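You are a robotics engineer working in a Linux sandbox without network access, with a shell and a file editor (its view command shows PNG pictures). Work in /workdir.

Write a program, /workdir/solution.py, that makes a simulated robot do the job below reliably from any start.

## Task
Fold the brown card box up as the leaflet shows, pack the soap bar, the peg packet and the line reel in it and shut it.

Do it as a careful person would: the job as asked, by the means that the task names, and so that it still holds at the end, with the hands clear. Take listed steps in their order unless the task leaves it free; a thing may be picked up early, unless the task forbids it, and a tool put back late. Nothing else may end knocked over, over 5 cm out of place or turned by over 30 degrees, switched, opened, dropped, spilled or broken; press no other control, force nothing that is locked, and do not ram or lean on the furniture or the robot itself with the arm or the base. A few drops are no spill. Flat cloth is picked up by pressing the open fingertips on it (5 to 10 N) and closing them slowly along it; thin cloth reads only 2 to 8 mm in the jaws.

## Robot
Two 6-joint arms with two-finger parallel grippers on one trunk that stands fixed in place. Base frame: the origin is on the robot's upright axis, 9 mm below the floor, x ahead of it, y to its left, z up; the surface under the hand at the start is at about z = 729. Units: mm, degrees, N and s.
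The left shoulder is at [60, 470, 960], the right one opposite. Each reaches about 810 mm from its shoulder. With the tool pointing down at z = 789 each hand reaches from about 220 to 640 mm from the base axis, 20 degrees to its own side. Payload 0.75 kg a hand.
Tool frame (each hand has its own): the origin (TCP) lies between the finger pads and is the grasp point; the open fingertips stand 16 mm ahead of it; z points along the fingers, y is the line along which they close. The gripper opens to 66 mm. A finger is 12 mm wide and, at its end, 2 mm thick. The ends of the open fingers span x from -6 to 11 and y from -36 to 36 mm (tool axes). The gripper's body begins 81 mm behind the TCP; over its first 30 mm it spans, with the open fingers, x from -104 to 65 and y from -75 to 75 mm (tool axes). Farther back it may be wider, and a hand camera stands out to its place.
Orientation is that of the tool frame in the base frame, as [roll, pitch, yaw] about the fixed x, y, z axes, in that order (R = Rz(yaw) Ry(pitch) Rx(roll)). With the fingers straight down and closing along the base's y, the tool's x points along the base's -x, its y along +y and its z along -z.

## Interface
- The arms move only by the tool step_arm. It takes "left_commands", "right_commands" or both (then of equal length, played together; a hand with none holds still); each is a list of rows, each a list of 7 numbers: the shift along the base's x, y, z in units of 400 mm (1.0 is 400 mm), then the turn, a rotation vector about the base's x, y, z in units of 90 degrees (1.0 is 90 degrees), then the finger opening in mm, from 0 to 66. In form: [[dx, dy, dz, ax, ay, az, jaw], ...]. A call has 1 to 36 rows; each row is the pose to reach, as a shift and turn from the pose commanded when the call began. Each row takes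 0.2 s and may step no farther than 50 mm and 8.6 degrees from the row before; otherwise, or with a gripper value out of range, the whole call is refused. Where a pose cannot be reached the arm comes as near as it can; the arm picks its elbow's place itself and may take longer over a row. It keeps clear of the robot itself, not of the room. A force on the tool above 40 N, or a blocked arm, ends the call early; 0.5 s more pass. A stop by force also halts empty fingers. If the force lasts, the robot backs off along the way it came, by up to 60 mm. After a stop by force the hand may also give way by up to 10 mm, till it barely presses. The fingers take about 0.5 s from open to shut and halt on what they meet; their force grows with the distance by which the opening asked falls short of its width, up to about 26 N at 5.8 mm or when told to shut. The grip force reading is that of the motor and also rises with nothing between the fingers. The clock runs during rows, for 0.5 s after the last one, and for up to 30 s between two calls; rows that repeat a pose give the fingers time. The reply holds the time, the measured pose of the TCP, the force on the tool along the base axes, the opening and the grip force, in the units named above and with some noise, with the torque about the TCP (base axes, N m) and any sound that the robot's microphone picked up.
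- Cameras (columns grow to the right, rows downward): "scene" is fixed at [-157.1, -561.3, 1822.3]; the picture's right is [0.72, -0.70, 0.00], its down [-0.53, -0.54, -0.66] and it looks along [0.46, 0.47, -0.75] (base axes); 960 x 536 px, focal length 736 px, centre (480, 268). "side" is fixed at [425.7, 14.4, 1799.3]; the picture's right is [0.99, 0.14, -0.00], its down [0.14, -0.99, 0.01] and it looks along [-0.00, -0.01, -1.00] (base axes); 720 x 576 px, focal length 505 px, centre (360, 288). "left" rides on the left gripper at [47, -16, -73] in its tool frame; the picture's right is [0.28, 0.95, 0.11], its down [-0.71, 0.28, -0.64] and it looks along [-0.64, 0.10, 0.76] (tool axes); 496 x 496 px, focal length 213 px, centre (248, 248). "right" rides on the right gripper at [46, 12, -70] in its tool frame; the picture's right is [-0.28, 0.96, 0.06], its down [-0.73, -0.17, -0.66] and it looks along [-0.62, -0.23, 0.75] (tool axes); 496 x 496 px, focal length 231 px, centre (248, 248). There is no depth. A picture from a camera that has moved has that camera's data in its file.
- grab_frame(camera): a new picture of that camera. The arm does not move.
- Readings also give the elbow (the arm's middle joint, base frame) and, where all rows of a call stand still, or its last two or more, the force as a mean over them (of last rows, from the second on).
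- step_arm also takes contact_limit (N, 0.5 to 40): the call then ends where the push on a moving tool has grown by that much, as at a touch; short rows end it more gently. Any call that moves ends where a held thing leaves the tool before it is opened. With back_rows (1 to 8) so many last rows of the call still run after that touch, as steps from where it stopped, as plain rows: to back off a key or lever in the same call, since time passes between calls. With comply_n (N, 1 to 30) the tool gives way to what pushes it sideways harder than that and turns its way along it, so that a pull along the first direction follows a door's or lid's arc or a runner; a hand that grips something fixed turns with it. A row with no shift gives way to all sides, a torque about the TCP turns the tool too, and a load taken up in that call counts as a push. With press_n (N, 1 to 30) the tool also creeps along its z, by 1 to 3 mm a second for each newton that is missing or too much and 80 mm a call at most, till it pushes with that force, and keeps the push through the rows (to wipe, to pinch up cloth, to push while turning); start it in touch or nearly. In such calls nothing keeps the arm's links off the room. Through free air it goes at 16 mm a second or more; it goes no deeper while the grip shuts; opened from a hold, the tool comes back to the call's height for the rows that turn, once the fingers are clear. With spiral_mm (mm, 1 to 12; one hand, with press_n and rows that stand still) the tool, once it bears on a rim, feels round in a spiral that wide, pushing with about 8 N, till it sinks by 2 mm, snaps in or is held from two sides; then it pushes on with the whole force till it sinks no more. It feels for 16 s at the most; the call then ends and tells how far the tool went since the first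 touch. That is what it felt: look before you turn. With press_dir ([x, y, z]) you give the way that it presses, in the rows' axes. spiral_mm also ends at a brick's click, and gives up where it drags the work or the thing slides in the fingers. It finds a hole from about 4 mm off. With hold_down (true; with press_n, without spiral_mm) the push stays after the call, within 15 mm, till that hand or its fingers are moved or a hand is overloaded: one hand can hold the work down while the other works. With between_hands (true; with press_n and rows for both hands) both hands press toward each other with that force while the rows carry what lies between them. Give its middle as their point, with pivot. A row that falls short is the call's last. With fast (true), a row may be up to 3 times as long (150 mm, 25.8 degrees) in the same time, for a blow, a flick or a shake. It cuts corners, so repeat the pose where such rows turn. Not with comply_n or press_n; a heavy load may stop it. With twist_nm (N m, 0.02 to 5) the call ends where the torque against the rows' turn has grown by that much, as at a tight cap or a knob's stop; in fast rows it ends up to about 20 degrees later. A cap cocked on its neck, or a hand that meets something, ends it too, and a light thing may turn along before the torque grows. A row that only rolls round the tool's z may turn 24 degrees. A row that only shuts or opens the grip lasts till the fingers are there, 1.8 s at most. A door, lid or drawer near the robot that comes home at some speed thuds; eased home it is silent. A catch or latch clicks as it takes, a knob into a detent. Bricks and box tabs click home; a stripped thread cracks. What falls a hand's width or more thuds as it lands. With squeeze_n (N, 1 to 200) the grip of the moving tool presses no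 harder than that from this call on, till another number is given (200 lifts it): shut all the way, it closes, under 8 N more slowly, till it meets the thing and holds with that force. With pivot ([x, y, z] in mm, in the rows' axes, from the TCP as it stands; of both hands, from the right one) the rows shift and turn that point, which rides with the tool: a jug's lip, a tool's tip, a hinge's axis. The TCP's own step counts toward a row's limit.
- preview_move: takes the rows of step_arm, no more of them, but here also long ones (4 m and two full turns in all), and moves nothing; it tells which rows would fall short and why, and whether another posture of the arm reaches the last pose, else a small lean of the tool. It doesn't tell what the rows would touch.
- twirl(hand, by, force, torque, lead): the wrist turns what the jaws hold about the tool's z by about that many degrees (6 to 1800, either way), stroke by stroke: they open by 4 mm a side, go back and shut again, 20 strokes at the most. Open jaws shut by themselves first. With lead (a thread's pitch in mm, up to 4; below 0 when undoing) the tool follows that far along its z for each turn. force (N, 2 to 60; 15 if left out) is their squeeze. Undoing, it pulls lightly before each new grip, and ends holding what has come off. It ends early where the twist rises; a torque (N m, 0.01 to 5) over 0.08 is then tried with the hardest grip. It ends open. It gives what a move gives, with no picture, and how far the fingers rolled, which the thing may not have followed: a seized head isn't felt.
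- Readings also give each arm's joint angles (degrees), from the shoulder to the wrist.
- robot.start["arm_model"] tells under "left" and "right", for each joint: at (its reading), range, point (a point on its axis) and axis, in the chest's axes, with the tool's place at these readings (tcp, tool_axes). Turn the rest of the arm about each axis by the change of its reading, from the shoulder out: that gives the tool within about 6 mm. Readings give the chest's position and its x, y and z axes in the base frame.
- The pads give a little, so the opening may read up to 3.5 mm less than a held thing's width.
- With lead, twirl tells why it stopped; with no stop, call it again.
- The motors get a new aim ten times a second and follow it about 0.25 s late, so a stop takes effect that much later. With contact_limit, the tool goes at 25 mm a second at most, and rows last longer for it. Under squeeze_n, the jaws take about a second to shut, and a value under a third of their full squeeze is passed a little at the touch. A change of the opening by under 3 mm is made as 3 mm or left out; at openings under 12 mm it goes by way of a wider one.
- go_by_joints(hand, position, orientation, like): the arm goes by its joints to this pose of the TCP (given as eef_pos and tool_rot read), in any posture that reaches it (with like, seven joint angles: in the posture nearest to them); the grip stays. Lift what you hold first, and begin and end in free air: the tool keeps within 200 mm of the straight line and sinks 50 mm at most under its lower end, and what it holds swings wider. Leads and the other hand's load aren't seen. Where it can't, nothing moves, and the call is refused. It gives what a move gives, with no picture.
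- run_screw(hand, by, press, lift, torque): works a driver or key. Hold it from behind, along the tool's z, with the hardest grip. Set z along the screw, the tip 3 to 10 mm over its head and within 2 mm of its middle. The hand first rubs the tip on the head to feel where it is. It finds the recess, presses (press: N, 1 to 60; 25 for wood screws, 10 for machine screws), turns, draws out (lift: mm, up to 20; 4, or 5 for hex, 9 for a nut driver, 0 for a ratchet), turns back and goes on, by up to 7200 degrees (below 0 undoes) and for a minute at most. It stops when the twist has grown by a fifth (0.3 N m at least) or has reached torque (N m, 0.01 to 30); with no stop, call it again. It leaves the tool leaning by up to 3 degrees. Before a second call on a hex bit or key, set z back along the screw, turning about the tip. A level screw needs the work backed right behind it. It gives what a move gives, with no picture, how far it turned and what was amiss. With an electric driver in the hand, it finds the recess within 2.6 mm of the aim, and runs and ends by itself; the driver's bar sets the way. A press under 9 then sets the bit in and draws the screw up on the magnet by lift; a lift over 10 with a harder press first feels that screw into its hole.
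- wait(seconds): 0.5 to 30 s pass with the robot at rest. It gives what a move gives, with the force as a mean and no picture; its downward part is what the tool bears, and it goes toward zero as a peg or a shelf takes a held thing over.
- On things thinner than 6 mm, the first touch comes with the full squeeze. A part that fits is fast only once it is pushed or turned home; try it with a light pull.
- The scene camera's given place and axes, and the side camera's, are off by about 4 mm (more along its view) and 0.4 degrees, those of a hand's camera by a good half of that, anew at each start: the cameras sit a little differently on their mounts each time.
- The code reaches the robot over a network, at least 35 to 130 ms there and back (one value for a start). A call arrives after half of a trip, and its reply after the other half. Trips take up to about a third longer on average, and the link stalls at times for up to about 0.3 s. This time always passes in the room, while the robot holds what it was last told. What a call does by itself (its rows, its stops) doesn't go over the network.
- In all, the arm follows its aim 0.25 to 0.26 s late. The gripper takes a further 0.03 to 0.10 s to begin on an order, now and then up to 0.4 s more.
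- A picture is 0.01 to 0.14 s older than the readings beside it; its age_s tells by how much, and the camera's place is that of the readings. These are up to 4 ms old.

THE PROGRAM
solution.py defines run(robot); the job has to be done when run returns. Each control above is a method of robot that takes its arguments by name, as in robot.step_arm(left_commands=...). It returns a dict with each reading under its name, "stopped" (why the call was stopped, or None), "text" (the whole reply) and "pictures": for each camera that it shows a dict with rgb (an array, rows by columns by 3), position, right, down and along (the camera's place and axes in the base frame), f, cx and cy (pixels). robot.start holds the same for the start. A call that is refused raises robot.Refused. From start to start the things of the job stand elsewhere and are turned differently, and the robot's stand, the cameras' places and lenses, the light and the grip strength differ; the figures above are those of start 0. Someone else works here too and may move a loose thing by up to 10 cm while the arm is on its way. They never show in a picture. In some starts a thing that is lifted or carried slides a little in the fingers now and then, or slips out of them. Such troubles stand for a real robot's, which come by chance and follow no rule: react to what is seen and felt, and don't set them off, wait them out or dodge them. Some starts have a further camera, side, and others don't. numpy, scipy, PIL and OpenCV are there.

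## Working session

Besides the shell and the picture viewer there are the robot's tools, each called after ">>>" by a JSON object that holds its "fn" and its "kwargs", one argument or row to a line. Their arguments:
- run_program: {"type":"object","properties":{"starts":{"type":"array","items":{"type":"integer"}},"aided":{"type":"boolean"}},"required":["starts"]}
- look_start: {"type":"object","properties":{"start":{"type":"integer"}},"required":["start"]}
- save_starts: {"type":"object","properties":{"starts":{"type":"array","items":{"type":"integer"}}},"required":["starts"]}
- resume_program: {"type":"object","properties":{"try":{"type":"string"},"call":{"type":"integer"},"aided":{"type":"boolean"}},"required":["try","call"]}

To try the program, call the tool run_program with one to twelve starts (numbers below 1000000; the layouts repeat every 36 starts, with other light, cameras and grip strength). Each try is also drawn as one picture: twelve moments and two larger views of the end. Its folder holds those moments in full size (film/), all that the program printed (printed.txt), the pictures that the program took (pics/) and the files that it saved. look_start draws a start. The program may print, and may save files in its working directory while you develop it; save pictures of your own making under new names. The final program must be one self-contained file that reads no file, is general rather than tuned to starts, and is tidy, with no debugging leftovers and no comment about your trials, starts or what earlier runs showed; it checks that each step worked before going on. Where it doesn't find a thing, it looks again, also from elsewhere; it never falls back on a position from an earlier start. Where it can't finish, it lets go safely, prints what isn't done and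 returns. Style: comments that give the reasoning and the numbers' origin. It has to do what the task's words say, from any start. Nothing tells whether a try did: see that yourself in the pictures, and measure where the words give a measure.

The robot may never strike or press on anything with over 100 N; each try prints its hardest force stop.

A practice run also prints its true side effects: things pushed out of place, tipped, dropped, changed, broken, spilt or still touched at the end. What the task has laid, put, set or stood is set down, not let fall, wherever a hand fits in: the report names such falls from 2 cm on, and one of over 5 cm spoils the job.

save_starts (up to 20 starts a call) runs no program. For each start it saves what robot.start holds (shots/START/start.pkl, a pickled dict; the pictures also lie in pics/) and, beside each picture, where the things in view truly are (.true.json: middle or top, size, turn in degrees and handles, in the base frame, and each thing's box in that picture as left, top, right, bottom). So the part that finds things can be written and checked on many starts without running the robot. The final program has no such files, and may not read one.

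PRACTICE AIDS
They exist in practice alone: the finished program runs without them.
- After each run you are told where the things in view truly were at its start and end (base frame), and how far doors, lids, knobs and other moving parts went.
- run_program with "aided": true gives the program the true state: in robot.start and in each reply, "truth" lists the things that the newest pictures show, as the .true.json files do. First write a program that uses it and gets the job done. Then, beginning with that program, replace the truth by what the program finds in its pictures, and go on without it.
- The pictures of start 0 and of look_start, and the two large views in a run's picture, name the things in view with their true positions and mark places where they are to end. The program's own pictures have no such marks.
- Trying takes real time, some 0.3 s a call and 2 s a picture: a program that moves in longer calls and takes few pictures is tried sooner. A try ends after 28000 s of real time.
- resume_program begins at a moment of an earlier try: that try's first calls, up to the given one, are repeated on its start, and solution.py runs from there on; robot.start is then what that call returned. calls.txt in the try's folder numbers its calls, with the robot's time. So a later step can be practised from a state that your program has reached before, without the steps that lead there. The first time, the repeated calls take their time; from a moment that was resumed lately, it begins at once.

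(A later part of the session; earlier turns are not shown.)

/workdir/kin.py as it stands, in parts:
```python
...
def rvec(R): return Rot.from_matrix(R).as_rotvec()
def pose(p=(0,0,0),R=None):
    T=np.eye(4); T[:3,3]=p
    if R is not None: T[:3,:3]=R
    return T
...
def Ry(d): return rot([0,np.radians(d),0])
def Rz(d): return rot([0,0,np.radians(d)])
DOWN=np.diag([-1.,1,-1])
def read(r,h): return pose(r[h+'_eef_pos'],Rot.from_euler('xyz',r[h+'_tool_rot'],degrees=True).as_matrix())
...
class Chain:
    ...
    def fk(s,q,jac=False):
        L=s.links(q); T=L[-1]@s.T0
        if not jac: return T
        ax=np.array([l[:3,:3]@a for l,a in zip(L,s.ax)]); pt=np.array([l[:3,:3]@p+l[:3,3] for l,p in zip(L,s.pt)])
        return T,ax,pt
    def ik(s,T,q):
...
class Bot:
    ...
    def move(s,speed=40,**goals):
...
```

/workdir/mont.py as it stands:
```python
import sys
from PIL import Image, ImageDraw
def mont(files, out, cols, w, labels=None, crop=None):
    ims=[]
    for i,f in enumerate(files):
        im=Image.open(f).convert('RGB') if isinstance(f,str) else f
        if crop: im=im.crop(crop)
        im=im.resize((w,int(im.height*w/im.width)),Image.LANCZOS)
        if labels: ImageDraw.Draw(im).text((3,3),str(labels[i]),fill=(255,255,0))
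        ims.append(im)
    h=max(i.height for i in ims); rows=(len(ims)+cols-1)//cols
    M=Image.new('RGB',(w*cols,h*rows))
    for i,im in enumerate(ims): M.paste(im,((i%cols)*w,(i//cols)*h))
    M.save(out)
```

>>> {"fn": "run_program", "kwargs": {
  "starts": [5,0,13,16,3,24],
  "aided": true
}}

```text
start 5: the program ran to its end; ended at 185 s after 103 calls; force stops 1, the hardest at 47 N; side effects: none; picture: runs/005_start5/film.png
truly, at the start (base frame, mm): brown card box middle [402.0, 184.0, 729.0], turned 3.0 degrees; soap bar middle [533.0, -193.0, 742.0], turned -131.0 degrees; brown card box inside top [402.0, 186.0, 730.0], turned 3.0 degrees; peg packet middle [443.0, -153.0, 742.0], turned -102.0 degrees; line reel middle [372.0, -148.0, 742.0], turned 96.0 degrees; brown card box left side middle [280.0, 178.0, 729.0], turned to 0.0 degrees (shut 90.0, open 0.0); small white tray middle [454.0, -173.0, 734.0], turned 87.0 degrees; brown card box front wall middle [407.0, 69.0, 729.0], turned to -0.0 degrees (shut 90.0, open 0.0); brown card box back wall middle [396.0, 299.0, 729.0], turned to -0.0 degrees (shut 90.0, open 0.0); brown card box wall top middle [409.0, 41.0, 729.0], turned to -0.0 degrees (shut 90.0, open 0.0); brown card box right side middle [524.0, 190.0, 729.0], turned to 0.0 degrees (shut 90.0, open 0.0); brown card box left front ear middle [286.0, 63.0, 729.0], turned to -0.0 degrees (shut 90.0, open 0.0); brown card box left back ear middle [274.0, 292.0, 729.0], turned to 0.0 degrees (shut 90.0, open 0.0); brown card box inner wall middle [410.0, 12.0, 729.0], turned to -0.0 degrees (shut 90.0, open 0.0); brown card box right front ear middle [529.0, 75.0, 729.0], turned to -0.0 degrees (shut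 90.0, open 0.0); brown card box right back ear middle [518.0, 304.0, 729.0], turned to 0.0 degrees (shut 90.0, open 0.0)
truly, at the end (base frame, mm): brown card box middle [404.0, 179.0, 729.0], turned 3.0 degrees; soap bar middle [533.0, -193.0, 742.0], turned -131.0 degrees; brown card box inside top [403.0, 181.0, 730.0], turned 3.0 degrees; peg packet middle [443.0, -153.0, 742.0], turned -102.0 degrees; line reel middle [372.0, -148.0, 742.0], turned 96.0 degrees; brown card box front wall middle [410.0, 65.0, 729.0], turned to 0.0 degrees (shut 90.0, open 0.0); brown card box wall top middle [412.0, 36.0, 729.0], turned to 0.3 degrees (shut 90.0, open 0.0); brown card box inner wall middle [413.0, 7.0, 729.0], turned to 0.0 degrees (shut 90.0, open 0.0); brown card box left front ear middle [288.0, 57.0, 729.0], turned to 0.1 degrees (shut 90.0, open 0.0); brown card box left side middle [282.0, 172.0, 729.0], turned to 0.0 degrees (shut 90.0, open 0.0); brown card box right front ear middle [532.0, 71.0, 729.0], turned to 0.1 degrees (shut 90.0, open 0.0); brown card box right side middle [526.0, 186.0, 729.0], turned to 0.0 degrees (shut 90.0, open 0.0); brown card box back wall middle [397.0, 294.0, 729.0], turned to -0.0 degrees (shut 90.0, open 0.0); brown card box left back ear middle [275.0, 286.0, 729.0], turned to -0.0 degrees (shut 90.0, open 0.0); brown card box right back ear middle [519.0, 300.0, 729.0], turned to -0.0 degrees (shut 90.0, open 0.0); small white tray middle [454.0, -173.0, 734.0], turned 87.0 degrees
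truly, parts that move: brown card box left side turns from 90 (shut) to 0 (open) degrees: 0 at the start, 0 to 0 on the way, 0 at the end; brown card box front wall turns from 90 (shut) to 0 (open) degrees: -0 at the start, -0 to -0 on the way, 0 at the end; brown card box back wall turns from 90 (shut) to 0 (open) degrees: -0 at the start, -0 to -0 on the way, -0 at the end; brown card box wall top turns from 90 (shut) to 0 (open) degrees: -0 at the start, -0 to 0.3 on the way, 0.3 at the end; brown card box right side turns from 90 (shut) to 0 (open) degrees: 0 at the start, 0 to 0 on the way, 0 at the end; brown card box left front ear turns from 90 (shut) to 0 (open) degrees: -0 at the start, -0 to 0.1 on the way, 0.1 at the end; brown card box left back ear turns from 90 (shut) to 0 (open) degrees: 0 at the start, 0 to 0 on the way, -0 at the end; brown card box inner wall turns from 90 (shut) to 0 (open) degrees: -0 at the start, -0 to -0 on the way, 0 at the end

start 0: the program ran to its end; ended at 165 s after 103 calls; force stops 0; side effects: none; picture: runs/005_start0/film.png
truly, at the start (base frame, mm): brown card box middle [376.0, 127.0, 730.0], turned -3.0 degrees; soap bar middle [622.0, -166.0, 744.0], turned -173.0 degrees; brown card box inside top [376.0, 129.0, 732.0], turned -3.0 degrees; peg packet middle [516.0, -214.0, 744.0], turned -70.0 degrees; line reel middle [418.0, -233.0, 745.0], turned 117.0 degrees; brown card box front wall middle [370.0, 12.0, 730.0], turned to -0.0 degrees (shut 90.0, open 0.0); brown card box wall top middle [369.0, -17.0, 730.0], turned to -0.0 degrees (shut 90.0, open 0.0); brown card box left side middle [254.0, 133.0, 730.0], turned to 0.0 degrees (shut 90.0, open 0.0); brown card box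 left front ear middle [248.0, 18.0, 730.0], turned to -0.0 degrees (shut 90.0, open 0.0); brown card box inner wall middle [367.0, -45.0, 730.0], turned to -0.0 degrees (shut 90.0, open 0.0); brown card box right side middle [498.0, 121.0, 730.0], turned to 0.0 degrees (shut 90.0, open 0.0); brown card box right front ear middle [492.0, 6.0, 730.0], turned to -0.0 degrees (shut 90.0, open 0.0); brown card box back wall middle [381.0, 242.0, 730.0], turned to -0.0 degrees (shut 90.0, open 0.0); small white tray middle [526.0, -216.0, 735.0], turned 102.0 degrees; brown card box left back ear middle [259.0, 247.0, 730.0], turned to 0.0 degrees (shut 90.0, open 0.0); brown card box right back ear middle [503.0, 235.0, 730.0], turned to 0.0 degrees (shut 90.0, open 0.0)
truly, at the end (base frame, mm): brown card box middle [383.0, 136.0, 731.0], turned -2.0 degrees; soap bar middle [622.0, -166.0, 744.0], turned -173.0 degrees; brown card box inside top [383.0, 138.0, 732.0], turned -2.0 degrees; peg packet middle [516.0, -214.0, 744.0], turned -70.0 degrees; line reel middle [418.0, -233.0, 745.0], turned 117.0 degrees; brown card box lid flap middle [397.0, 465.0, 730.0], turned to 0.0 degrees (shut 90.0, open 0.0); brown card box left lid wing middle [281.0, 368.0, 731.0], turned to 0.0 degrees (shut 90.0, open 0.0); brown card box lid middle [392.0, 360.0, 730.0], turned to 0.0 degrees (shut 90.0, open 0.0); blue t-shirt middle [456.0, 727.0, 761.0], its own corners (two of the hem, then the upper outer ends) [[471.0, 649.0, 730.0], [453.0, 719.0, 730.0], [546.0, 789.0, 730.0], [387.0, 662.0, 730.0]], the middle of its top edge [466.0, 813.0, 734.0], 20% lying open; brown card box right lid wing middle [504.0, 359.0, 731.0], turned to 0.0 degrees (shut 90.0, open 0.0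); brown card box left back ear middle [266.0, 255.0, 731.0], turned to 0.0 degrees (shut 90.0, open 0.0); brown card box back wall middle [388.0, 251.0, 731.0], turned to -0.0 degrees (shut 90.0, open 0.0); brown card box right back ear middle [510.0, 245.0, 731.0], turned to 0.0 degrees (shut 90.0, open 0.0)
truly, parts that move: brown card box front wall turns from 90 (shut) to 0 (open) degrees: -0 at the start, -0 to 0.1 on the way, 0 at the end; brown card box wall top turns from 90 (shut) to 0 (open) degrees: -0 at the start, -0 to -0 on the way, -0 at the end; brown card box left side turns from 90 (shut) to 0 (open) degrees: 0 at the start, 0 to 0 on the way, 0 at the end; brown card box left front ear turns from 90 (shut) to 0 (open) degrees: -0 at the start, -0 to -0 on the way, 0 at the end; brown card box inner wall turns from 90 (shut) to 0 (open) degrees: -0 at the start, -0 to -0 on the way, -0 at the end; brown card box right side turns from 90 (shut) to 0 (open) degrees: 0 at the start, 0 to 0 on the way, 0 at the end; brown card box right front ear turns from 90 (shut) to 0 (open) degrees: -0 at the start, -0 to -0 on the way, 0 at the end; brown card box back wall turns from 90 (shut) to 0 (open) degrees: -0 at the start, -0 to -0 on the way, -0 at the end

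start 13: the program ran to its end; ended at 425 s after 103 calls; force stops 0; side effects: none; picture: runs/005_start13/film.png
truly, at the start (base frame, mm): brown card box middle [458.0, 194.0, 713.0], turned -12.0 degrees; soap bar middle [521.0, -264.0, 726.0], turned 7.0 degrees; brown card box inside top [458.0, 195.0, 714.0], turned -12.0 degrees; peg packet middle [444.0, -188.0, 726.0], turned 59.0 degrees; line reel middle [362.0, -182.0, 727.0], turned 71.0 degrees; small white tray middle [448.0, -206.0, 718.0], turned 62.0 degrees; brown card box left side middle [338.0, 219.0, 713.0], turned to 0.0 degrees (shut 90.0, open 0.0); brown card box left front ear middle [315.0, 107.0, 713.0], turned to -0.0 degrees (shut 90.0, open 0.0); brown card box front wall middle [434.0, 81.0, 713.0], turned to -0.0 degrees (shut 90.0, open 0.0); brown card box wall top middle [428.0, 53.0, 713.0], turned to -0.0 degrees (shut 90.0, open 0.0); brown card box inner wall middle [422.0, 25.0, 713.0], turned to -0.0 degrees (shut 90.0, open 0.0); brown card box left back ear middle [362.0, 331.0, 713.0], turned to 0.0 degrees (shut 90.0, open 0.0); brown card box back wall middle [482.0, 306.0, 713.0], turned to -0.0 degrees (shut 90.0, open 0.0); brown card box right side middle [577.0, 168.0, 713.0], turned to 0.0 degrees (shut 90.0, open 0.0); brown card box right front ear middle [553.0, 56.0, 713.0], turned to -0.0 degrees (shut 90.0, open 0.0); brown card box right back ear middle [601.0, 280.0, 713.0], turned to 0.0 degrees (shut 90.0, open 0.0)
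truly, at the end (base frame, mm): brown card box middle [471.0, 192.0, 713.0], turned -9.0 degrees; soap bar middle [521.0, -264.0, 726.0], turned 7.0 degrees; brown card box inside top [471.0, 194.0, 714.0], turned -9.0 degrees; peg packet middle [444.0, -188.0, 726.0], turned 59.0 degrees; line reel middle [362.0, -182.0, 727.0], turned 71.0 degrees; brown card box left lid wing middle [396.0, 434.0, 713.0], turned to 0.0 degrees (shut 90.0, open 0.0); brown card box lid flap middle [523.0, 517.0, 713.0], turned to 0.0 degrees (shut 90.0, open 0.0); brown card box left back ear middle [369.0, 324.0, 713.0], turned to 0.0 degrees (shut 90.0, open 0.0); brown card box lid middle [506.0, 413.0, 713.0], turned to 0.0 degrees (shut 90.0, open 0.0); brown card box back wall middle [489.0, 305.0, 713.0], turned to -0.0 degrees (shut 90.0, open 0.0); brown card box left side middle [351.0, 211.0, 713.0], turned to 0.0 degrees (shut 90.0, open 0.0); brown card box right lid wing middle [617.0, 399.0, 713.0], turned to 0.0 degrees (shut 90.0, open 0.0)
truly, parts that move: brown card box left side turns from 90 (shut) to 0 (open) degrees: 0 at the start, 0 to 0 on the way, 0 at the end; brown card box left front ear turns from 90 (shut) to 0 (open) degrees: -0 at the start, -0 to -0 on the way, 0 at the end; brown card box front wall turns from 90 (shut) to 0 (open) degrees: -0 at the start, -0 to -0 on the way, -0 at the end; brown card box wall top turns from 90 (shut) to 0 (open) degrees: -0 at the start, -0 to 0.1 on the way, 0.1 at the end; brown card box inner wall turns from 90 (shut) to 0 (open) degrees: -0 at the start, -0 to -0 on the way, -0 at the end; brown card box left back ear turns from 90 (shut) to 0 (open) degrees: 0 at the start, 0 to 0 on the way, 0 at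 the end; brown card box back wall turns from 90 (shut) to 0 (open) degrees: -0 at the start, -0 to -0 on the way, -0 at the end; brown card box right side turns from 90 (shut) to 0 (open) degrees: 0 at the start, 0 to 0 on the way, 0 at the end

start 16: the program ran to its end; ended at 181 s after 103 calls; force stops 0; side effects: none; picture: runs/005_start16/film.png
truly, at the start (base frame, mm): brown card box middle [395.0, 200.0, 726.0], turned 8.0 degrees; soap bar middle [548.0, -92.0, 740.0], turned 42.0 degrees; brown card box inside top [395.0, 201.0, 728.0], turned 8.0 degrees; peg packet middle [429.0, -101.0, 739.0], turned -73.0 degrees; line reel middle [351.0, -133.0, 740.0], turned 76.0 degrees; brown card box front wall middle [411.0, 86.0, 726.0], turned to -0.0 degrees (shut 90.0, open 0.0); brown card box wall top middle [415.0, 57.0, 726.0], turned to -0.0 degrees (shut 90.0, open 0.0); brown card box inner wall middle [419.0, 29.0, 726.0], turned to -0.0 degrees (shut 90.0, open 0.0); brown card box left front ear middle [291.0, 68.0, 726.0], turned to -0.0 degrees (shut 90.0, open 0.0); brown card box left side middle [274.0, 182.0, 726.0], turned to 0.0 degrees (shut 90.0, open 0.0); small white tray middle [451.0, -111.0, 731.0], turned 97.0 degrees; brown card box right front ear middle [532.0, 103.0, 726.0], turned to -0.0 degrees (shut 90.0, open 0.0); brown card box right side middle [516.0, 217.0, 726.0], turned to 0.0 degrees (shut 90.0, open 0.0); brown card box back wall middle [378.0, 313.0, 726.0], turned to -0.0 degrees (shut 90.0, open 0.0); brown card box left back ear middle [258.0, 295.0, 726.0], turned to 0.0 degrees (shut 90.0, open 0.0); brown card box right back ear middle [499.0, 330.0, 726.0], turned to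 0.0 degrees (shut 90.0, open 0.0)
truly, at the end (base frame, mm): brown card box middle [398.0, 190.0, 726.0], turned 10.0 degrees; soap bar middle [548.0, -92.0, 740.0], turned 42.0 degrees; brown card box inside top [398.0, 192.0, 728.0], turned 10.0 degrees; peg packet middle [429.0, -101.0, 739.0], turned -73.0 degrees; line reel middle [351.0, -133.0, 740.0], turned 76.0 degrees; brown card box lid flap middle [344.0, 515.0, 726.0], turned to 0.0 degrees (shut 90.0, open 0.0); brown card box lid middle [361.0, 411.0, 726.0], turned to 0.0 degrees (shut 90.0, open 0.0); brown card box left lid wing middle [250.0, 396.0, 726.0], turned to 0.0 degrees (shut 90.0, open 0.0); brown card box right lid wing middle [471.0, 433.0, 726.0], turned to 0.0 degrees (shut 90.0, open 0.0); brown card box back wall middle [379.0, 303.0, 726.0], turned to -0.0 degrees (shut 90.0, open 0.0); brown card box left back ear middle [259.0, 282.0, 726.0], turned to 0.0 degrees (shut 90.0, open 0.0); brown card box right back ear middle [500.0, 323.0, 726.0], turned to 0.0 degrees (shut 90.0, open 0.0); blue t-shirt middle [524.0, 838.0, 756.0], its own corners (two of the hem, then the upper outer ends) [[534.0, 760.0, 726.0], [521.0, 831.0, 726.0], [620.0, 894.0, 726.0], [451.0, 779.0, 726.0]], the middle of its top edge [542.0, 923.0, 730.0], 20% lying open; brown card box left side middle [278.0, 170.0, 726.0], turned to 0.0 degrees (shut 90.0, open 0.0)
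truly, parts that move: brown card box front wall turns from 90 (shut) to 0 (open) degrees: -0 at the start, -0 to -0 on the way, 0 at the end; brown card box wall top turns from 90 (shut) to 0 (open) degrees: -0 at the start, -0 to -0 on the way, -0 at the end; brown card box inner wall turns from 90 (shut) to 0 (open) degrees: -0 at the start, -0 to -0 on the way, -0 at the end; brown card box left front ear turns from 90 (shut) to 0 (open) degrees: -0 at the start, -0 to -0 on the way, 0 at the end; brown card box left side turns from 90 (shut) to 0 (open) degrees: 0 at the start, 0 to 0 on the way, 0 at the end; brown card box right front ear turns from 90 (shut) to 0 (open) degrees: -0 at the start, -0 to -0 on the way, 0 at the end; brown card box right side turns from 90 (shut) to 0 (open) degrees: 0 at the start, 0 to 0 on the way, 0 at the end; brown card box back wall turns from 90 (shut) to 0 (open) degrees: -0 at the start, -0 to -0 on the way, -0 at the end

start 3: the program ran to its end; ended at 157 s after 103 calls; force stops 0; side effects: none; picture: runs/005_start3/film.png
truly, at the start (base frame, mm): brown card box middle [420.0, 123.0, 728.0], turned 5.0 degrees; soap bar middle [334.0, -188.0, 741.0], turned -92.0 degrees; brown card box inside top [419.0, 125.0, 729.0], turned 5.0 degrees; peg packet middle [416.0, -150.0, 742.0], turned 82.0 degrees; line reel middle [524.0, -160.0, 741.0], turned 67.0 degrees; brown card box back wall middle [410.0, 237.0, 728.0], turned to -0.0 degrees (shut 90.0, open 0.0); brown card box left side middle [298.0, 112.0, 728.0], turned to 0.0 degrees (shut 90.0, open 0.0); brown card box left back ear middle [288.0, 226.0, 728.0], turned to 0.0 degrees (shut 90.0, open 0.0); brown card box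 front wall middle [429.0, 9.0, 728.0], turned to -0.0 degrees (shut 90.0, open 0.0); brown card box right side middle [541.0, 133.0, 728.0], turned to 0.0 degrees (shut 90.0, open 0.0); brown card box right back ear middle [531.0, 247.0, 728.0], turned to 0.0 degrees (shut 90.0, open 0.0); brown card box left front ear middle [308.0, -2.0, 728.0], turned to -0.0 degrees (shut 90.0, open 0.0); brown card box wall top middle [432.0, -20.0, 728.0], turned to -0.0 degrees (shut 90.0, open 0.0); brown card box lid middle [400.0, 346.0, 728.0], turned to 0.0 degrees (shut 90.0, open 0.0); brown card box inner wall middle [434.0, -48.0, 728.0], turned to -0.0 degrees (shut 90.0, open 0.0); brown card box right front ear middle [551.0, 19.0, 728.0], turned to -0.0 degrees (shut 90.0, open 0.0)
truly, at the end (base frame, mm): brown card box middle [421.0, 119.0, 728.0], turned 5.0 degrees; soap bar middle [334.0, -188.0, 741.0], turned -92.0 degrees; brown card box inside top [420.0, 121.0, 729.0], turned 5.0 degrees; peg packet middle [416.0, -150.0, 742.0], turned 82.0 degrees; line reel middle [524.0, -160.0, 741.0], turned 67.0 degrees; brown card box lid flap middle [390.0, 447.0, 728.0], turned to 0.0 degrees (shut 90.0, open 0.0); brown card box lid middle [400.0, 343.0, 728.0], turned to 0.0 degrees (shut 90.0, open 0.0); brown card box left lid wing middle [288.0, 336.0, 728.0], turned to 0.0 degrees (shut 90.0, open 0.0); brown card box right lid wing middle [511.0, 357.0, 728.0], turned to 0.0 degrees (shut 90.0, open 0.0); brown card box back wall middle [410.0, 234.0, 728.0], turned to -0.0 degrees (shut 90.0, open 0.0); brown card box left back ear middle [288.0, 222.0, 728.0], turned to 0.0 degrees (shut 90.0, open 0.0); brown card box right back ear middle [531.0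, 245.0, 728.0], turned to 0.0 degrees (shut 90.0, open 0.0); small white tray middle [424.0, -165.0, 733.0], turned -86.0 degrees
truly, parts that move: brown card box back wall turns from 90 (shut) to 0 (open) degrees: -0 at the start, -0 to -0 on the way, -0 at the end; brown card box left side turns from 90 (shut) to 0 (open) degrees: 0 at the start, 0 to 0 on the way, 0 at the end; brown card box left back ear turns from 90 (shut) to 0 (open) degrees: 0 at the start, 0 to 0 on the way, 0 at the end; brown card box front wall turns from 90 (shut) to 0 (open) degrees: -0 at the start, -0 to -0 on the way, 0 at the end; brown card box right side turns from 90 (shut) to 0 (open) degrees: 0 at the start, 0 to 0 on the way, -0 at the end; brown card box right back ear turns from 90 (shut) to 0 (open) degrees: 0 at the start, 0 to 0 on the way, 0 at the end; brown card box left front ear turns from 90 (shut) to 0 (open) degrees: -0 at the start, -0 to -0 on the way, 0 at the end; brown card box wall top turns from 90 (shut) to 0 (open) degrees: -0 at the start, -0 to -0 on the way, -0 at the end

start 24: the program ran to its end; ended at 142 s after 103 calls; force stops 0; side effects: none; picture: runs/005_start24/film.png
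truly, at the start (base frame, mm): brown card box middle [438.0, 88.0, 729.0], turned -1.0 degrees; soap bar middle [424.0, -202.0, 742.0], turned 88.0 degrees; brown card box inside top [438.0, 89.0, 731.0], turned -1.0 degrees; peg packet middle [503.0, -203.0, 742.0], turned -70.0 degrees; line reel middle [620.0, -193.0, 743.0], turned -120.0 degrees; brown card box left side middle [315.0, 90.0, 729.0], turned to 0.0 degrees (shut 90.0, open 0.0); brown card box inner wall middle [434.0, -84.0, 729.0], turned to -0.0 degrees (shut 90.0, open 0.0); small white tray middle [518.0, -191.0, 734.0], turned -89.0 degrees; brown card box left front ear middle [313.0, -25.0, 729.0], turned to -0.0 degrees (shut 90.0, open 0.0); brown card box left back ear middle [318.0, 205.0, 729.0], turned to 0.0 degrees (shut 90.0, open 0.0); brown card box wall top middle [434.0, -56.0, 729.0], turned to -0.0 degrees (shut 90.0, open 0.0); brown card box front wall middle [435.0, -27.0, 729.0], turned to -0.0 degrees (shut 90.0, open 0.0); brown card box back wall middle [440.0, 202.0, 729.0], turned to -0.0 degrees (shut 90.0, open 0.0); brown card box right side middle [560.0, 85.0, 729.0], turned to 0.0 degrees (shut 90.0, open 0.0); brown card box left lid wing middle [331.0, 318.0, 729.0], turned to 0.0 degrees (shut 90.0, open 0.0); brown card box right front ear middle [557.0, -30.0, 729.0], turned to -0.0 degrees (shut 90.0, open 0.0)
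truly, at the end (base frame, mm): brown card box middle [446.0, 67.0, 729.0], turned 2.0 degrees; soap bar middle [424.0, -206.0, 742.0], turned 88.0 degrees; brown card box inside top [445.0, 69.0, 731.0], turned 2.0 degrees; peg packet middle [503.0, -207.0, 742.0], turned -70.0 degrees; line reel middle [620.0, -197.0, 743.0], turned -120.0 degrees; brown card box lid flap middle [437.0, 396.0, 729.0], turned to 0.0 degrees (shut 90.0, open 0.0); brown card box left lid wing middle [328.0, 291.0, 729.0], turned to 0.0 degrees (shut 90.0, open 0.0); brown card box lid middle [439.0, 291.0, 729.0], turned to 0.0 degrees (shut 90.0, open 0.0); small white tray middle [518.0, -196.0, 734.0], turned -89.0 degrees; brown card box right lid wing middle [551.0, 297.0, 729.0], turned to 0.0 degrees (shut 90.0, open 0.0); brown card box left back ear middle [321.0, 178.0, 729.0], turned to 0.0 degrees (shut 90.0, open 0.0); brown card box inner wall middle [450.0, -105.0, 729.0], turned to 0.1 degrees (shut 90.0, open 0.0); brown card box back wall middle [442.0, 182.0, 729.0], turned to -0.0 degrees (shut 90.0, open 0.0)
truly, parts that move: brown card box left side turns from 90 (shut) to 0 (open) degrees: 0 at the start, 0 to 0 on the way, 0 at the end; brown card box inner wall turns from 90 (shut) to 0 (open) degrees: -0 at the start, -0 to 0.1 on the way, 0.1 at the end; brown card box left front ear turns from 90 (shut) to 0 (open) degrees: -0 at the start, -0 to -0 on the way, -0 at the end; brown card box left back ear turns from 90 (shut) to 0 (open) degrees: 0 at the start, 0 to 0 on the way, 0 at the end; brown card box wall top turns from 90 (shut) to 0 (open) degrees: -0 at the start, -0 to 0.1 on the way, 0.1 at the end; brown card box front wall turns from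 90 (shut) to 0 (open) degrees: -0 at the start, -0 to -0 on the way, 0 at the end; brown card box back wall turns from 90 (shut) to 0 (open) degrees: -0 at the start, -0 to -0 on the way, -0 at the end; brown card box right side turns from 90 (shut) to 0 (open) degrees: 0 at the start, 0 to 0 on the way, 0 at the end
```

```bash
cd /workdir; python3 - <<'E'
from kin import *
from mont import *
import pickle
np.set_printoptions(precision=1,suppress=True,linewidth=200)
s,fixed,data=pickle.load(open('runs/005_start0/data.pkl','rb'))
for h,T,r,p in data[::3]:
    ch=Chain(s,h); M=read(r,h); q=np.array(r[h+'_joint angles'])[J]; F=ch.fk(q); qc,_=ch.ik(T,q)
    print(h[0],T[:3,3],'err',M[:3,3]-T[:3,3],'fk',F[:3,3]-M[:3,3],'dq',q-qc,'q',q.round(),r[h+'_mean force'])
mont([Image.fromarray(d[3]['rgb']) for d in data[::6]],'v/a.png',4,496)
E
```

```text
l [377.7 218.1 780.1] err [-1.8  3.6  7. ] fk [ 0.4 -0.4  0.5] dq [-0.7 -1.1  0.6  0.9  1.  -0.3] q [ 34.  40.  87.   9.  76. -29.] [-6.9, 4.81, 1.93]
l [389.   93.8 828.8] err [-1.9  3.9  5.2] fk [ 0.   0.8 -0.4] dq [ 0.1 -1.6  1.9 -0.7 -0.9  0.6] q [49. 35. 83. -1. 60. 77.] [-6.27, 7.94, 0.86]
l [344.4  48.3 815.2] err [-2.5  0.5  4.3] fk [-0.2  0.1  0.2] dq [-0.2  0.2 -1.4  1.3  2.3 -1. ] q [ 62.  49.  61. -15.  83. -58.] [-1.64, 2.39, 1.53]
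l [422.4  58.3 827.8] err [-1.7  4.   4.8] fk [ 0.2  0.2 -0.2] dq [-0.7 -0.3 -0.8  1.2  3.1 -1.2] q [ 45.  35.  85.  13.  42. -68.] [-6.44, 6.76, 1.31]
l [427.4 160.8 826.7] err [-7.2  4.8 -8.9] fk [-0.4  0.1  0.1] dq [-0.1  1.5 -1.1  1.   3.7 -0.8] q [ 41.  30.  95.  -2.  48. -88.] [-1.2, 0.43, -3.37]
l [321.4  83.6 789.9] err [-1.8  4.7  5.5] fk [-0.1  0.3  0.1] dq [-0.5 -1.3  1.2  1.1  0.5 -1.3] q [ 51.  30. 103.  19.  37.   3.] [-4.08, 6.1, 2.59]
l [332.3 117.6 786.2] err [-3.4  6.1 -9.1] fk [-0.1  0.2  0.4] dq [ 0.4  1.3 -0.1 -1.3  1.1  0.9] q [ 50.  44.  79.   4.  75. 140.] [7.83, -9.05, -4.33]
l [356.8 183.9 771.9] err [-5.9  4.6 -4.5] fk [-0.1  0.1  0.2] dq [-0.5  0.4  0.4  1.6  1.2 -1.7] q [ 40.  29. 110.  13.  38. -21.] [5.88, -5.54, -4.98]
r [315.1  56.4 784.8] err [-0.8 -4.3 -0.2] fk [-0.3 -0.2 -0.7] dq [ 0.3 -0.4  0.3 -2.5  0.5  2.3] q [ 55.  49.  73.  36.  48. 113.] [-5.7, -8.42, 2.96]
r [367.4  55.5 787.1] err [ -2.9  -9.6 -26.2] fk [-0.4 -0.  -0.2] dq [ 0.2  2.6 -0.3 -1.3  1.   1.3] q [ 63.  55.  61. -14.  50. 125.] [7.6, 14.13, -4.69]
r [313.2 115.7 813.3] err [-3.5 -3.8 -5. ] fk [ 0.  -0.2 -0.1] dq [-0.3  0.4  0.2  1.1  1.4 -0.8] q [ 58.  54.  59.  37.  49. -77.] [-6.76, -8.87, 0.88]
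r [371.8  62.8 809. ] err [-2.1 -1.4  1.6] fk [ 0.1  0.1 -0.4] dq [-0.1 -0.9  1.6  0.6 -0.7 -1. ] q [54. 58. 47. 20. 66. -6.] [-1.97, -2.55, 2.72]
r [425.5  60.  821.2] err [ -8.2  -8.7 -31.6] fk [-0.2 -0.1  0.3] dq [-0.2  2.3  0.8  1.8  0.6 -1.7] q [ 55.  54.  59.   3.  44. -40.] [0.38, 0.61, -5.39]
r [353.1  80.7 816.8] err [ -5.7  -7.6 -27. ] fk [0.2 0.1 0.1] dq [-0.3  2.4  0.3  0.9  0.6 -1.1] q [ 54.  58.  54.  32.  59. -50.] [10.63, 14.58, -4.74]
r [350.8  68.2 834.1] err [ -5.7  -7.1 -27.3] fk [-0.   0.4  0.2] dq [-0.2  2.5  0.   0.9  0.9 -0.5] q [ 57.  50.  63.  18.  52. -64.] [2.2, 4.31, -5.09]
r [384.   85.2 813.4] err [-3.8 -2.3 -1.3] fk [ 0.1  0.  -0. ] dq [-0.2 -1.1  2.2  1.2 -0.8 -0.9] q [ 63.  61.  40. -10.  65.  -1.] [-8.65, -16.4, 1.03]
```

View /workdir/v/a.png

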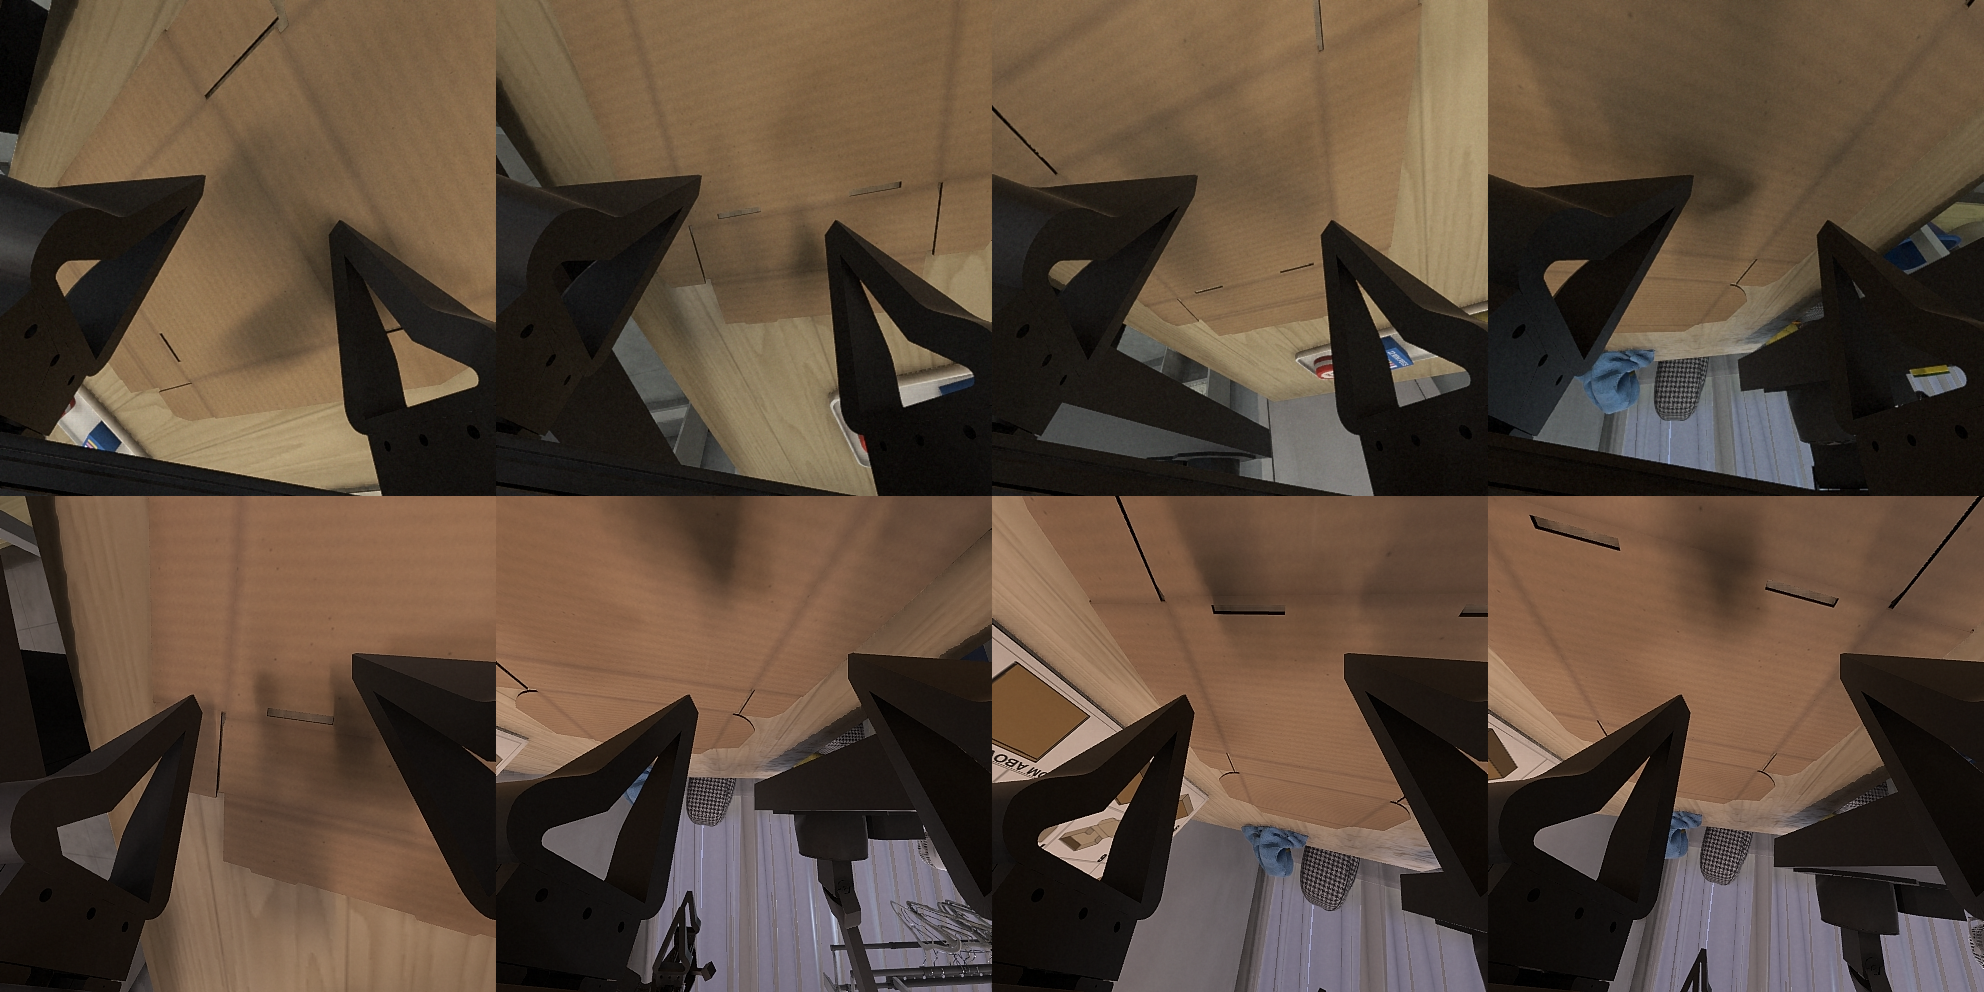

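```bash
cd /workdir; cat > an1.py <<'E'
from kin import *
import pickle,glob
np.set_printoptions(precision=2,suppress=True,linewidth=200)
def greg(ch,q):
    # torque about each joint from unit weights (N) at elbow, wrist, tcp, tcp+100x  (Nm)
    T,ax,pt=ch.fk(q,True); g=np.array([0,0,-1.])
    G=np.zeros((6,4))
    for k,(P,n) in enumerate([(pt[2],2),(pt[4],3),(T[:3,3]-110*T[:3,2],6)]):
        for j in range(n): G[j,k]=ax[j]@np.cross(P-pt[j],g)/1000
    G[:,3]=ax@np.cross(T[:3,0],g)/100
    return G
if __name__=='__main__':
  for f in sorted(glob.glob('runs/005_*/data.pkl'))[:4]:
    s,fixed,data=pickle.load(open(f,'rb'))
    for hh in ('left','right'):
        ch=Chain(s,hh); D=[]
        for h,T,r,p in data:
            if h!=hh: continue
            q=np.array(r[h+'_joint angles'])[J]; q,_=ch.ik(read(r,h),q); F,ax,pt=ch.fk(q,True); qc,_=ch.ik(T,q)
            tau=np.cross(ax,F[:3,3]-pt)@np.array(r[h+'_mean force'])/1000+ax@np.array(r[h+'_ft_torque'])
            D.append((q,q-qc,tau,greg(ch,q)))
        q,dq,tau,G=[np.array(x) for x in zip(*D)]
        out=[]
        for j in range(6):
            A=np.c_[dq[:,j],G[:,j]]; c=np.linalg.lstsq(A,tau[:,j],rcond=1e-3)[0]
            out.append(f'j{j} kp{c[0]*57.3:.0f} g{c[1:].round(1)} r{np.std(A@c-tau[:,j]):.2f} f{np.median(abs(tau[:,j])):.2f}')
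        print(f[9:-9],hh[0],' | '.join(out).replace('  ',' '))
E
python3 an1.py
```

```text
start0 l j0 kp6 g[0. 0. 0. 0.] r0.43 f0.25 | j1 kp-3 g[-2.5 -5.3 8.  9.7] r0.49 f0.57 | j2 kp64 g[ -0.  -5.7  6.2 -16.6] r2.15 f2.39 | j3 kp-1 g[0. 0. 4.7 0.3] r0.12 f0.08 | j4 kp-14 g[ 0.  0.  5.6 -85.4] r1.54 f1.46 | j5 kp-0 g[-0.  0.  0.  7.2] r0.04 f0.03
start0 r j0 kp43 g[0. 0. 0. 0.] r0.76 f0.35 | j1 kp-1 g[-109.4  13.3  40.9  41. ] r0.97 f1.02 | j2 kp4 g[ -0. -81.  77.7 129.4] r2.75 f3.11 | j3 kp4 g[-0.  0.  1.1 -8.2] r0.12 f0.09 | j4 kp-3 g[ 0.  0.  43.5 135.3] r2.47 f2.57 | j5 kp0 g[ 0.  0. -0.  5.1] r0.04 f0.03
start13 l j0 kp3 g[0. 0. 0. 0.] r0.37 f0.30 | j1 kp-13 g[12.1 -7.5 2.9 16. ] r0.64 f0.59 | j2 kp100 g[ -0.  2.  -1.3 113.1] r2.41 f2.82 | j3 kp3 g[ 0.  0.  3. -16.7] r0.13 f0.12 | j4 kp-8 g[ 0.  0.  8.2 -55.2] r1.81 f1.79 | j5 kp-0 g[ 0. 0. -0. -0.] r0.03 f0.02Traceback (most recent call last):
  File "/workdir/an1.py", line 20, in <module>
    tau=np.cross(ax,F[:3,3]-pt)@np.array(r[h+'_mean force'])/1000+ax@np.array(r[h+'_ft_torque'])
                                         ~^^^^^^^^^^^^^^^^^
KeyError: 'right_mean force'
```

```bash
cd /workdir; cat > an2.py <<'E'
from an1 import *
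ALL=[]
for f in sorted(glob.glob('runs/005_*/data.pkl')):
    s,fixed,data=pickle.load(open(f,'rb'))
    for hh in ('left','right'):
        ch=Chain(s,hh); D=[]; prev=None
        for h,T,r,p in data:
            if h!=hh: continue
            q=np.array(r[h+'_joint angles'])[J]; q,_=ch.ik(read(r,h),q); qc,_=ch.ik(T,q)
            if prev is not None:
                Tm=pose((T[:3,3]*.7+.3*prev[:3,3]),rot(.3*rvec(prev[:3,:3]@T[:3,:3].T))@T[:3,:3])
                qm,_=ch.ik(Tm,q)
                ok=(np.sign(qc-qm)==np.sign(q-qp))&(abs(q-qp)>1.5)&(abs(qc-qm)>.7)
                D.append((q,q-qc,np.sign(qc-qm)*ok,greg(ch,q)))
            prev=T; qp=q
        q,dq,sg,G=[np.array(x) for x in zip(*D)]
        g=G[:,:,:3]@[8,7,9.]+G[:,:,3]*-15
        out=[]
        for j in range(6):
            m=sg[:,j]!=0
            A=np.c_[-sg[:,j],g[:,j]][m]; c=np.linalg.lstsq(A,dq[m,j],rcond=1e-3)[0]
            out.append(f'{c[0]:.2f} g{c[1]:5.2f} r{np.std(A@c-dq[m,j]):.2f}')
        print(f[14:-9].ljust(2),hh[0],' | '.join(out)); ALL.append((dq,sg,g))
dq,sg,g=[np.concatenate(x) for x in zip(*ALL[:2])]
for j in (1,2,4):
  for sgn in (1,-1):
    m=sg[:,j]==sgn; o=np.argsort(g[m,j]); print(j,sgn,' '.join(f'{a:.1f}:{b:.1f}' for a,b in zip(g[m,j][o],dq[m,j][o])))
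E
python3 an2.py
```

```text
0  l 0.19 g 0.00 r0.46 | 1.02 g-0.02 r0.44 | 0.54 g 0.08 r0.95 | 0.90 g-5.77 r1.33 | 0.42 g 3.45 r1.34 | -0.15 g16.18 r1.46
0  r 0.07 g 0.00 r0.29 | 1.32 g 0.08 r0.76 | -0.09 g 0.02 r1.95 | 0.46 g-3.63 r1.03 | -0.03 g-0.21 r1.52 | 0.33 g16.78 r0.91
13 l 0.19 g 0.00 r0.43 | 0.92 g 0.00 r0.41 | 0.52 g 0.13 r0.82 | 0.86 g-7.37 r1.01 | 0.89 g-1.44 r0.92 | -0.34 g16.21 r1.28
13 r -0.35 g 0.00 r1.20 | 66.71 g 5.47 r0.81 | -3.19 g 0.83 r4.52 | 0.13 g-6.80 r7.34 | -2.80 g-14.79 r4.16 | 6.84 g843.89 r35.09
16 l 0.18 g 0.00 r0.43 | 0.95 g-0.02 r0.35 | 0.47 g 0.04 r0.68 | 1.09 g-7.44 r1.40 | 0.89 g-0.83 r0.92 | -0.12 g19.20 r1.68
16 r 0.08 g 0.00 r0.34 | 0.71 g 0.08 r1.30 | -0.58 g 0.00 r3.17 | 0.35 g-3.89 r1.05 | -0.18 g 1.72 r2.64 | 0.29 g 8.94 r1.11
24 l 0.11 g 0.00 r0.42 | 1.19 g 0.01 r0.49 | 0.30 g 0.13 r0.89 | 0.88 g-5.87 r1.34 | 0.36 g 1.63 r1.09 | 0.06 g12.14 r1.37
24 r 0.79 g 0.00 r1.71 | -0.12 g 0.01 r9.76 | -2.58 g 1.91 r17.77 | 1.97 g-126.57 r44.63 | -5.86 g-23.54 r18.87 | -9.83 g668.23 r37.88
3  l 0.16 g 0.00 r0.38 | 1.05 g 0.03 r0.38 | 0.63 g 0.03 r0.79 | 0.90 g-6.49 r0.91 | 0.75 g 0.56 r1.02 | -0.20 g15.67 r1.15
3  r 0.05 g 0.00 r0.20 | 1.48 g 0.06 r0.99 | 0.81 g 0.22 r2.03 | 0.46 g-3.26 r0.98 | -0.25 g-0.15 r2.04 | 0.15 g17.77 r0.61
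5  l 0.13 g 0.00 r0.46 | 0.98 g 0.00 r0.32 | 0.47 g 0.12 r0.71 | 1.14 g-9.26 r1.26 | 0.91 g-0.33 r0.81 | -0.36 g14.69 r1.52
5  r 0.04 g 0.00 r0.21 | 1.60 g 0.11 r0.69 | -0.49 g 0.00 r2.21 | 0.47 g-3.04 r0.86 | -0.50 g 0.39 r2.08 | 0.03 g 5.57 r0.78
1 1 8.6:-1.3 9.6:-1.6 9.8:-0.3 9.9:-1.0 10.2:-1.3 10.8:-0.9 10.9:-1.6 11.2:-1.8 11.5:-0.5 11.8:-0.5 11.8:-1.0 11.8:0.6 11.9:0.1 12.1:-1.0 12.1:1.3 12.2:-0.0 12.3:-1.8
1 -1 7.8:0.3 7.9:1.3 8.0:0.7 8.1:0.5 8.1:1.2 8.3:0.3 9.6:1.2 9.7:1.4 10.8:2.7 11.1:2.9 11.2:2.6 11.3:1.4 11.5:2.3 11.6:2.4 12.2:1.5
2 1 3.3:0.3 3.4:0.2 3.5:0.6 3.5:-0.0 3.6:-0.2 3.7:-1.4 3.8:-0.3 3.8:-1.0 3.8:0.8 3.8:0.1 4.4:-1.5 4.4:-1.3 4.4:-0.3 4.6:-1.2 4.7:-1.1 4.7:1.8 4.7:0.2 4.8:0.4 5.1:2.5
2 -1 3.7:0.7 3.8:1.2 4.0:-1.2 4.1:0.6 4.3:1.9 4.4:2.6 4.4:1.3 4.4:0.6 4.5:-0.8 4.6:2.1 4.6:-3.5 4.9:-2.8 4.9:-1.3 5.0:0.8 5.0:0.4 5.1:2.1 5.1:4.0
4 1 -0.3:0.6 -0.2:-0.3 -0.2:-1.3 -0.2:3.5 -0.1:0.5 -0.0:0.6 -0.0:1.9 0.0:-1.0 0.1:-0.9 0.1:1.9 0.2:1.8 0.2:-0.0 0.2:-1.3 0.3:0.9 0.3:3.1 0.3:-2.0 0.3:-0.8 0.4:0.5
4 -1 -0.1:2.4 0.1:1.2 0.1:1.0 0.1:3.6 0.2:0.6 0.2:2.9 0.2:1.2 0.2:2.5 0.2:2.7 0.2:2.5 0.2:0.8 0.3:-0.7 0.3:0.4 0.4:0.9 0.4:-1.6
```

```bash
cd /workdir; cat > solution.py <<'E'
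import sys; sys.path.insert(0,'/workdir')
from kin import *
import pickle
def run(robot):
    b=Bot(robot); s=robot.start
    data=[]
    park={'left':pose([330,520,1000],Rz(10)@DOWN),'right':pose([330,-520,1000],Rz(-10)@DOWN)}
    b.move(**park)
    rng=np.random.default_rng(0)
    for h,Ts in (('left',[pose([380,250,850],DOWN),pose([400,0,850],Rz(-50)@Ry(-30)@Rz(90)@DOWN)]),('right',[pose([380,-150,880],DOWN),pose([380,100,850],Rz(60)@Ry(-45)@DOWN)])):
        ch=Chain(s,h)
        for T in Ts:
            r=b.move(**{h:T})
            q0,_=ch.ik(T,np.array(r[h+'_joint angles'])[J])
            seq=[0,0,.5,1,1.5,2,2.5,3,3.5,3.5,3,2.5,2,1.5,1,.5,0,-.5,-1,-1.5,-2,-2.5,-3,3,-3,0]
            D=[]
            for d in seq:
                qc=q0+d*np.array([1,1,1,1,1,1]); r=b.move(**{h:ch.fk(qc)})
                D.append((qc,{k:v for k,v in r.items() if k!='truth'}))
            data.append((h,D))
        b.move(**{h:park[h]})
    b.jaw={'left':66,'right':0}
    b.move(left=pose([420,60,900],Rz(-90)@Ry(-45)@DOWN),right=pose([420,-130,900],DOWN))
    robot.grab_frame(camera='left')
    b.move(right=pose([420,-130,900],Rz(90)@DOWN))
    robot.grab_frame(camera='left')
    b.jaw['right']=66
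    b.move(right=pose([420,-130,900],Rz(90)@DOWN))
    robot.grab_frame(camera='left');robot.grab_frame(camera='scene')
    pickle.dump((s,data),open('data.pkl','wb'))
E
```

```text
(no output)
```

>>> {"fn": "run_program", "kwargs": {
  "starts": [13],
  "aided": true
}}

```text
start 13: the program ran to its end; ended at 178 s after 118 calls; force stops 0; side effects: none; picture: runs/006_start13/film.png
truly, at the start (base frame, mm): brown card box middle [458.0, 194.0, 713.0], turned -12.0 degrees; soap bar middle [521.0, -264.0, 726.0], turned 7.0 degrees; brown card box inside top [458.0, 195.0, 714.0], turned -12.0 degrees; peg packet middle [444.0, -188.0, 726.0], turned 59.0 degrees; line reel middle [362.0, -182.0, 727.0], turned 71.0 degrees; small white tray middle [448.0, -206.0, 718.0], turned 62.0 degrees; brown card box left side middle [338.0, 219.0, 713.0], turned to 0.0 degrees (shut 90.0, open 0.0); brown card box left front ear middle [315.0, 107.0, 713.0], turned to -0.0 degrees (shut 90.0, open 0.0); brown card box front wall middle [434.0, 81.0, 713.0], turned to -0.0 degrees (shut 90.0, open 0.0); brown card box wall top middle [428.0, 53.0, 713.0], turned to -0.0 degrees (shut 90.0, open 0.0); brown card box inner wall middle [422.0, 25.0, 713.0], turned to -0.0 degrees (shut 90.0, open 0.0); brown card box left back ear middle [362.0, 331.0, 713.0], turned to 0.0 degrees (shut 90.0, open 0.0); brown card box back wall middle [482.0, 306.0, 713.0], turned to -0.0 degrees (shut 90.0, open 0.0); brown card box right side middle [577.0, 168.0, 713.0], turned to 0.0 degrees (shut 90.0, open 0.0); brown card box right front ear middle [553.0, 56.0, 713.0], turned to -0.0 degrees (shut 90.0, open 0.0); brown card box right back ear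 middle [601.0, 280.0, 713.0], turned to 0.0 degrees (shut 90.0, open 0.0)
truly, at the end (base frame, mm): brown card box middle [458.0, 194.0, 713.0], turned -12.0 degrees; soap bar middle [521.0, -264.0, 726.0], turned 7.0 degrees; brown card box inside top [458.0, 195.0, 714.0], turned -12.0 degrees; peg packet middle [444.0, -188.0, 726.0], turned 59.0 degrees; line reel middle [362.0, -182.0, 727.0], turned 71.0 degrees; brown card box wall top middle [428.0, 53.0, 713.0], turned to -0.0 degrees (shut 90.0, open 0.0); brown card box front wall middle [434.0, 81.0, 713.0], turned to -0.0 degrees (shut 90.0, open 0.0); brown card box inner wall middle [422.0, 25.0, 713.0], turned to -0.0 degrees (shut 90.0, open 0.0); small white tray middle [448.0, -206.0, 718.0], turned 62.0 degrees; brown card box left front ear middle [315.0, 107.0, 713.0], turned to -0.0 degrees (shut 90.0, open 0.0); brown card box right front ear middle [553.0, 56.0, 713.0], turned to -0.0 degrees (shut 90.0, open 0.0); brown card box left side middle [338.0, 219.0, 713.0], turned to 0.0 degrees (shut 90.0, open 0.0); brown card box right side middle [577.0, 168.0, 713.0], turned to 0.0 degrees (shut 90.0, open 0.0); brown card box back wall middle [482.0, 306.0, 713.0], turned to -0.0 degrees (shut 90.0, open 0.0); brown card box left back ear middle [362.0, 331.0, 713.0], turned to 0.0 degrees (shut 90.0, open 0.0); brown card box right back ear middle [601.0, 280.0, 713.0], turned to 0.0 degrees (shut 90.0, open 0.0)
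truly, parts that move: brown card box left side turns from 90 (shut) to 0 (open) degrees: 0 at the start, 0 to 0 on the way, 0 at the end; brown card box left front ear turns from 90 (shut) to 0 (open) degrees: -0 at the start, -0 to -0 on the way, -0 at the end; brown card box front wall turns from 90 (shut) to 0 (open) degrees: -0 at the start, -0 to -0 on the way, -0 at the end; brown card box wall top turns from 90 (shut) to 0 (open) degrees: -0 at the start, -0 to -0 on the way, -0 at the end; brown card box inner wall turns from 90 (shut) to 0 (open) degrees: -0 at the start, -0 to -0 on the way, -0 at the end; brown card box left back ear turns from 90 (shut) to 0 (open) degrees: 0 at the start, 0 to 0 on the way, 0 at the end; brown card box back wall turns from 90 (shut) to 0 (open) degrees: -0 at the start, -0 to -0 on the way, -0 at the end; brown card box right side turns from 90 (shut) to 0 (open) degrees: 0 at the start, 0 to 0 on the way, 0 at the end
```

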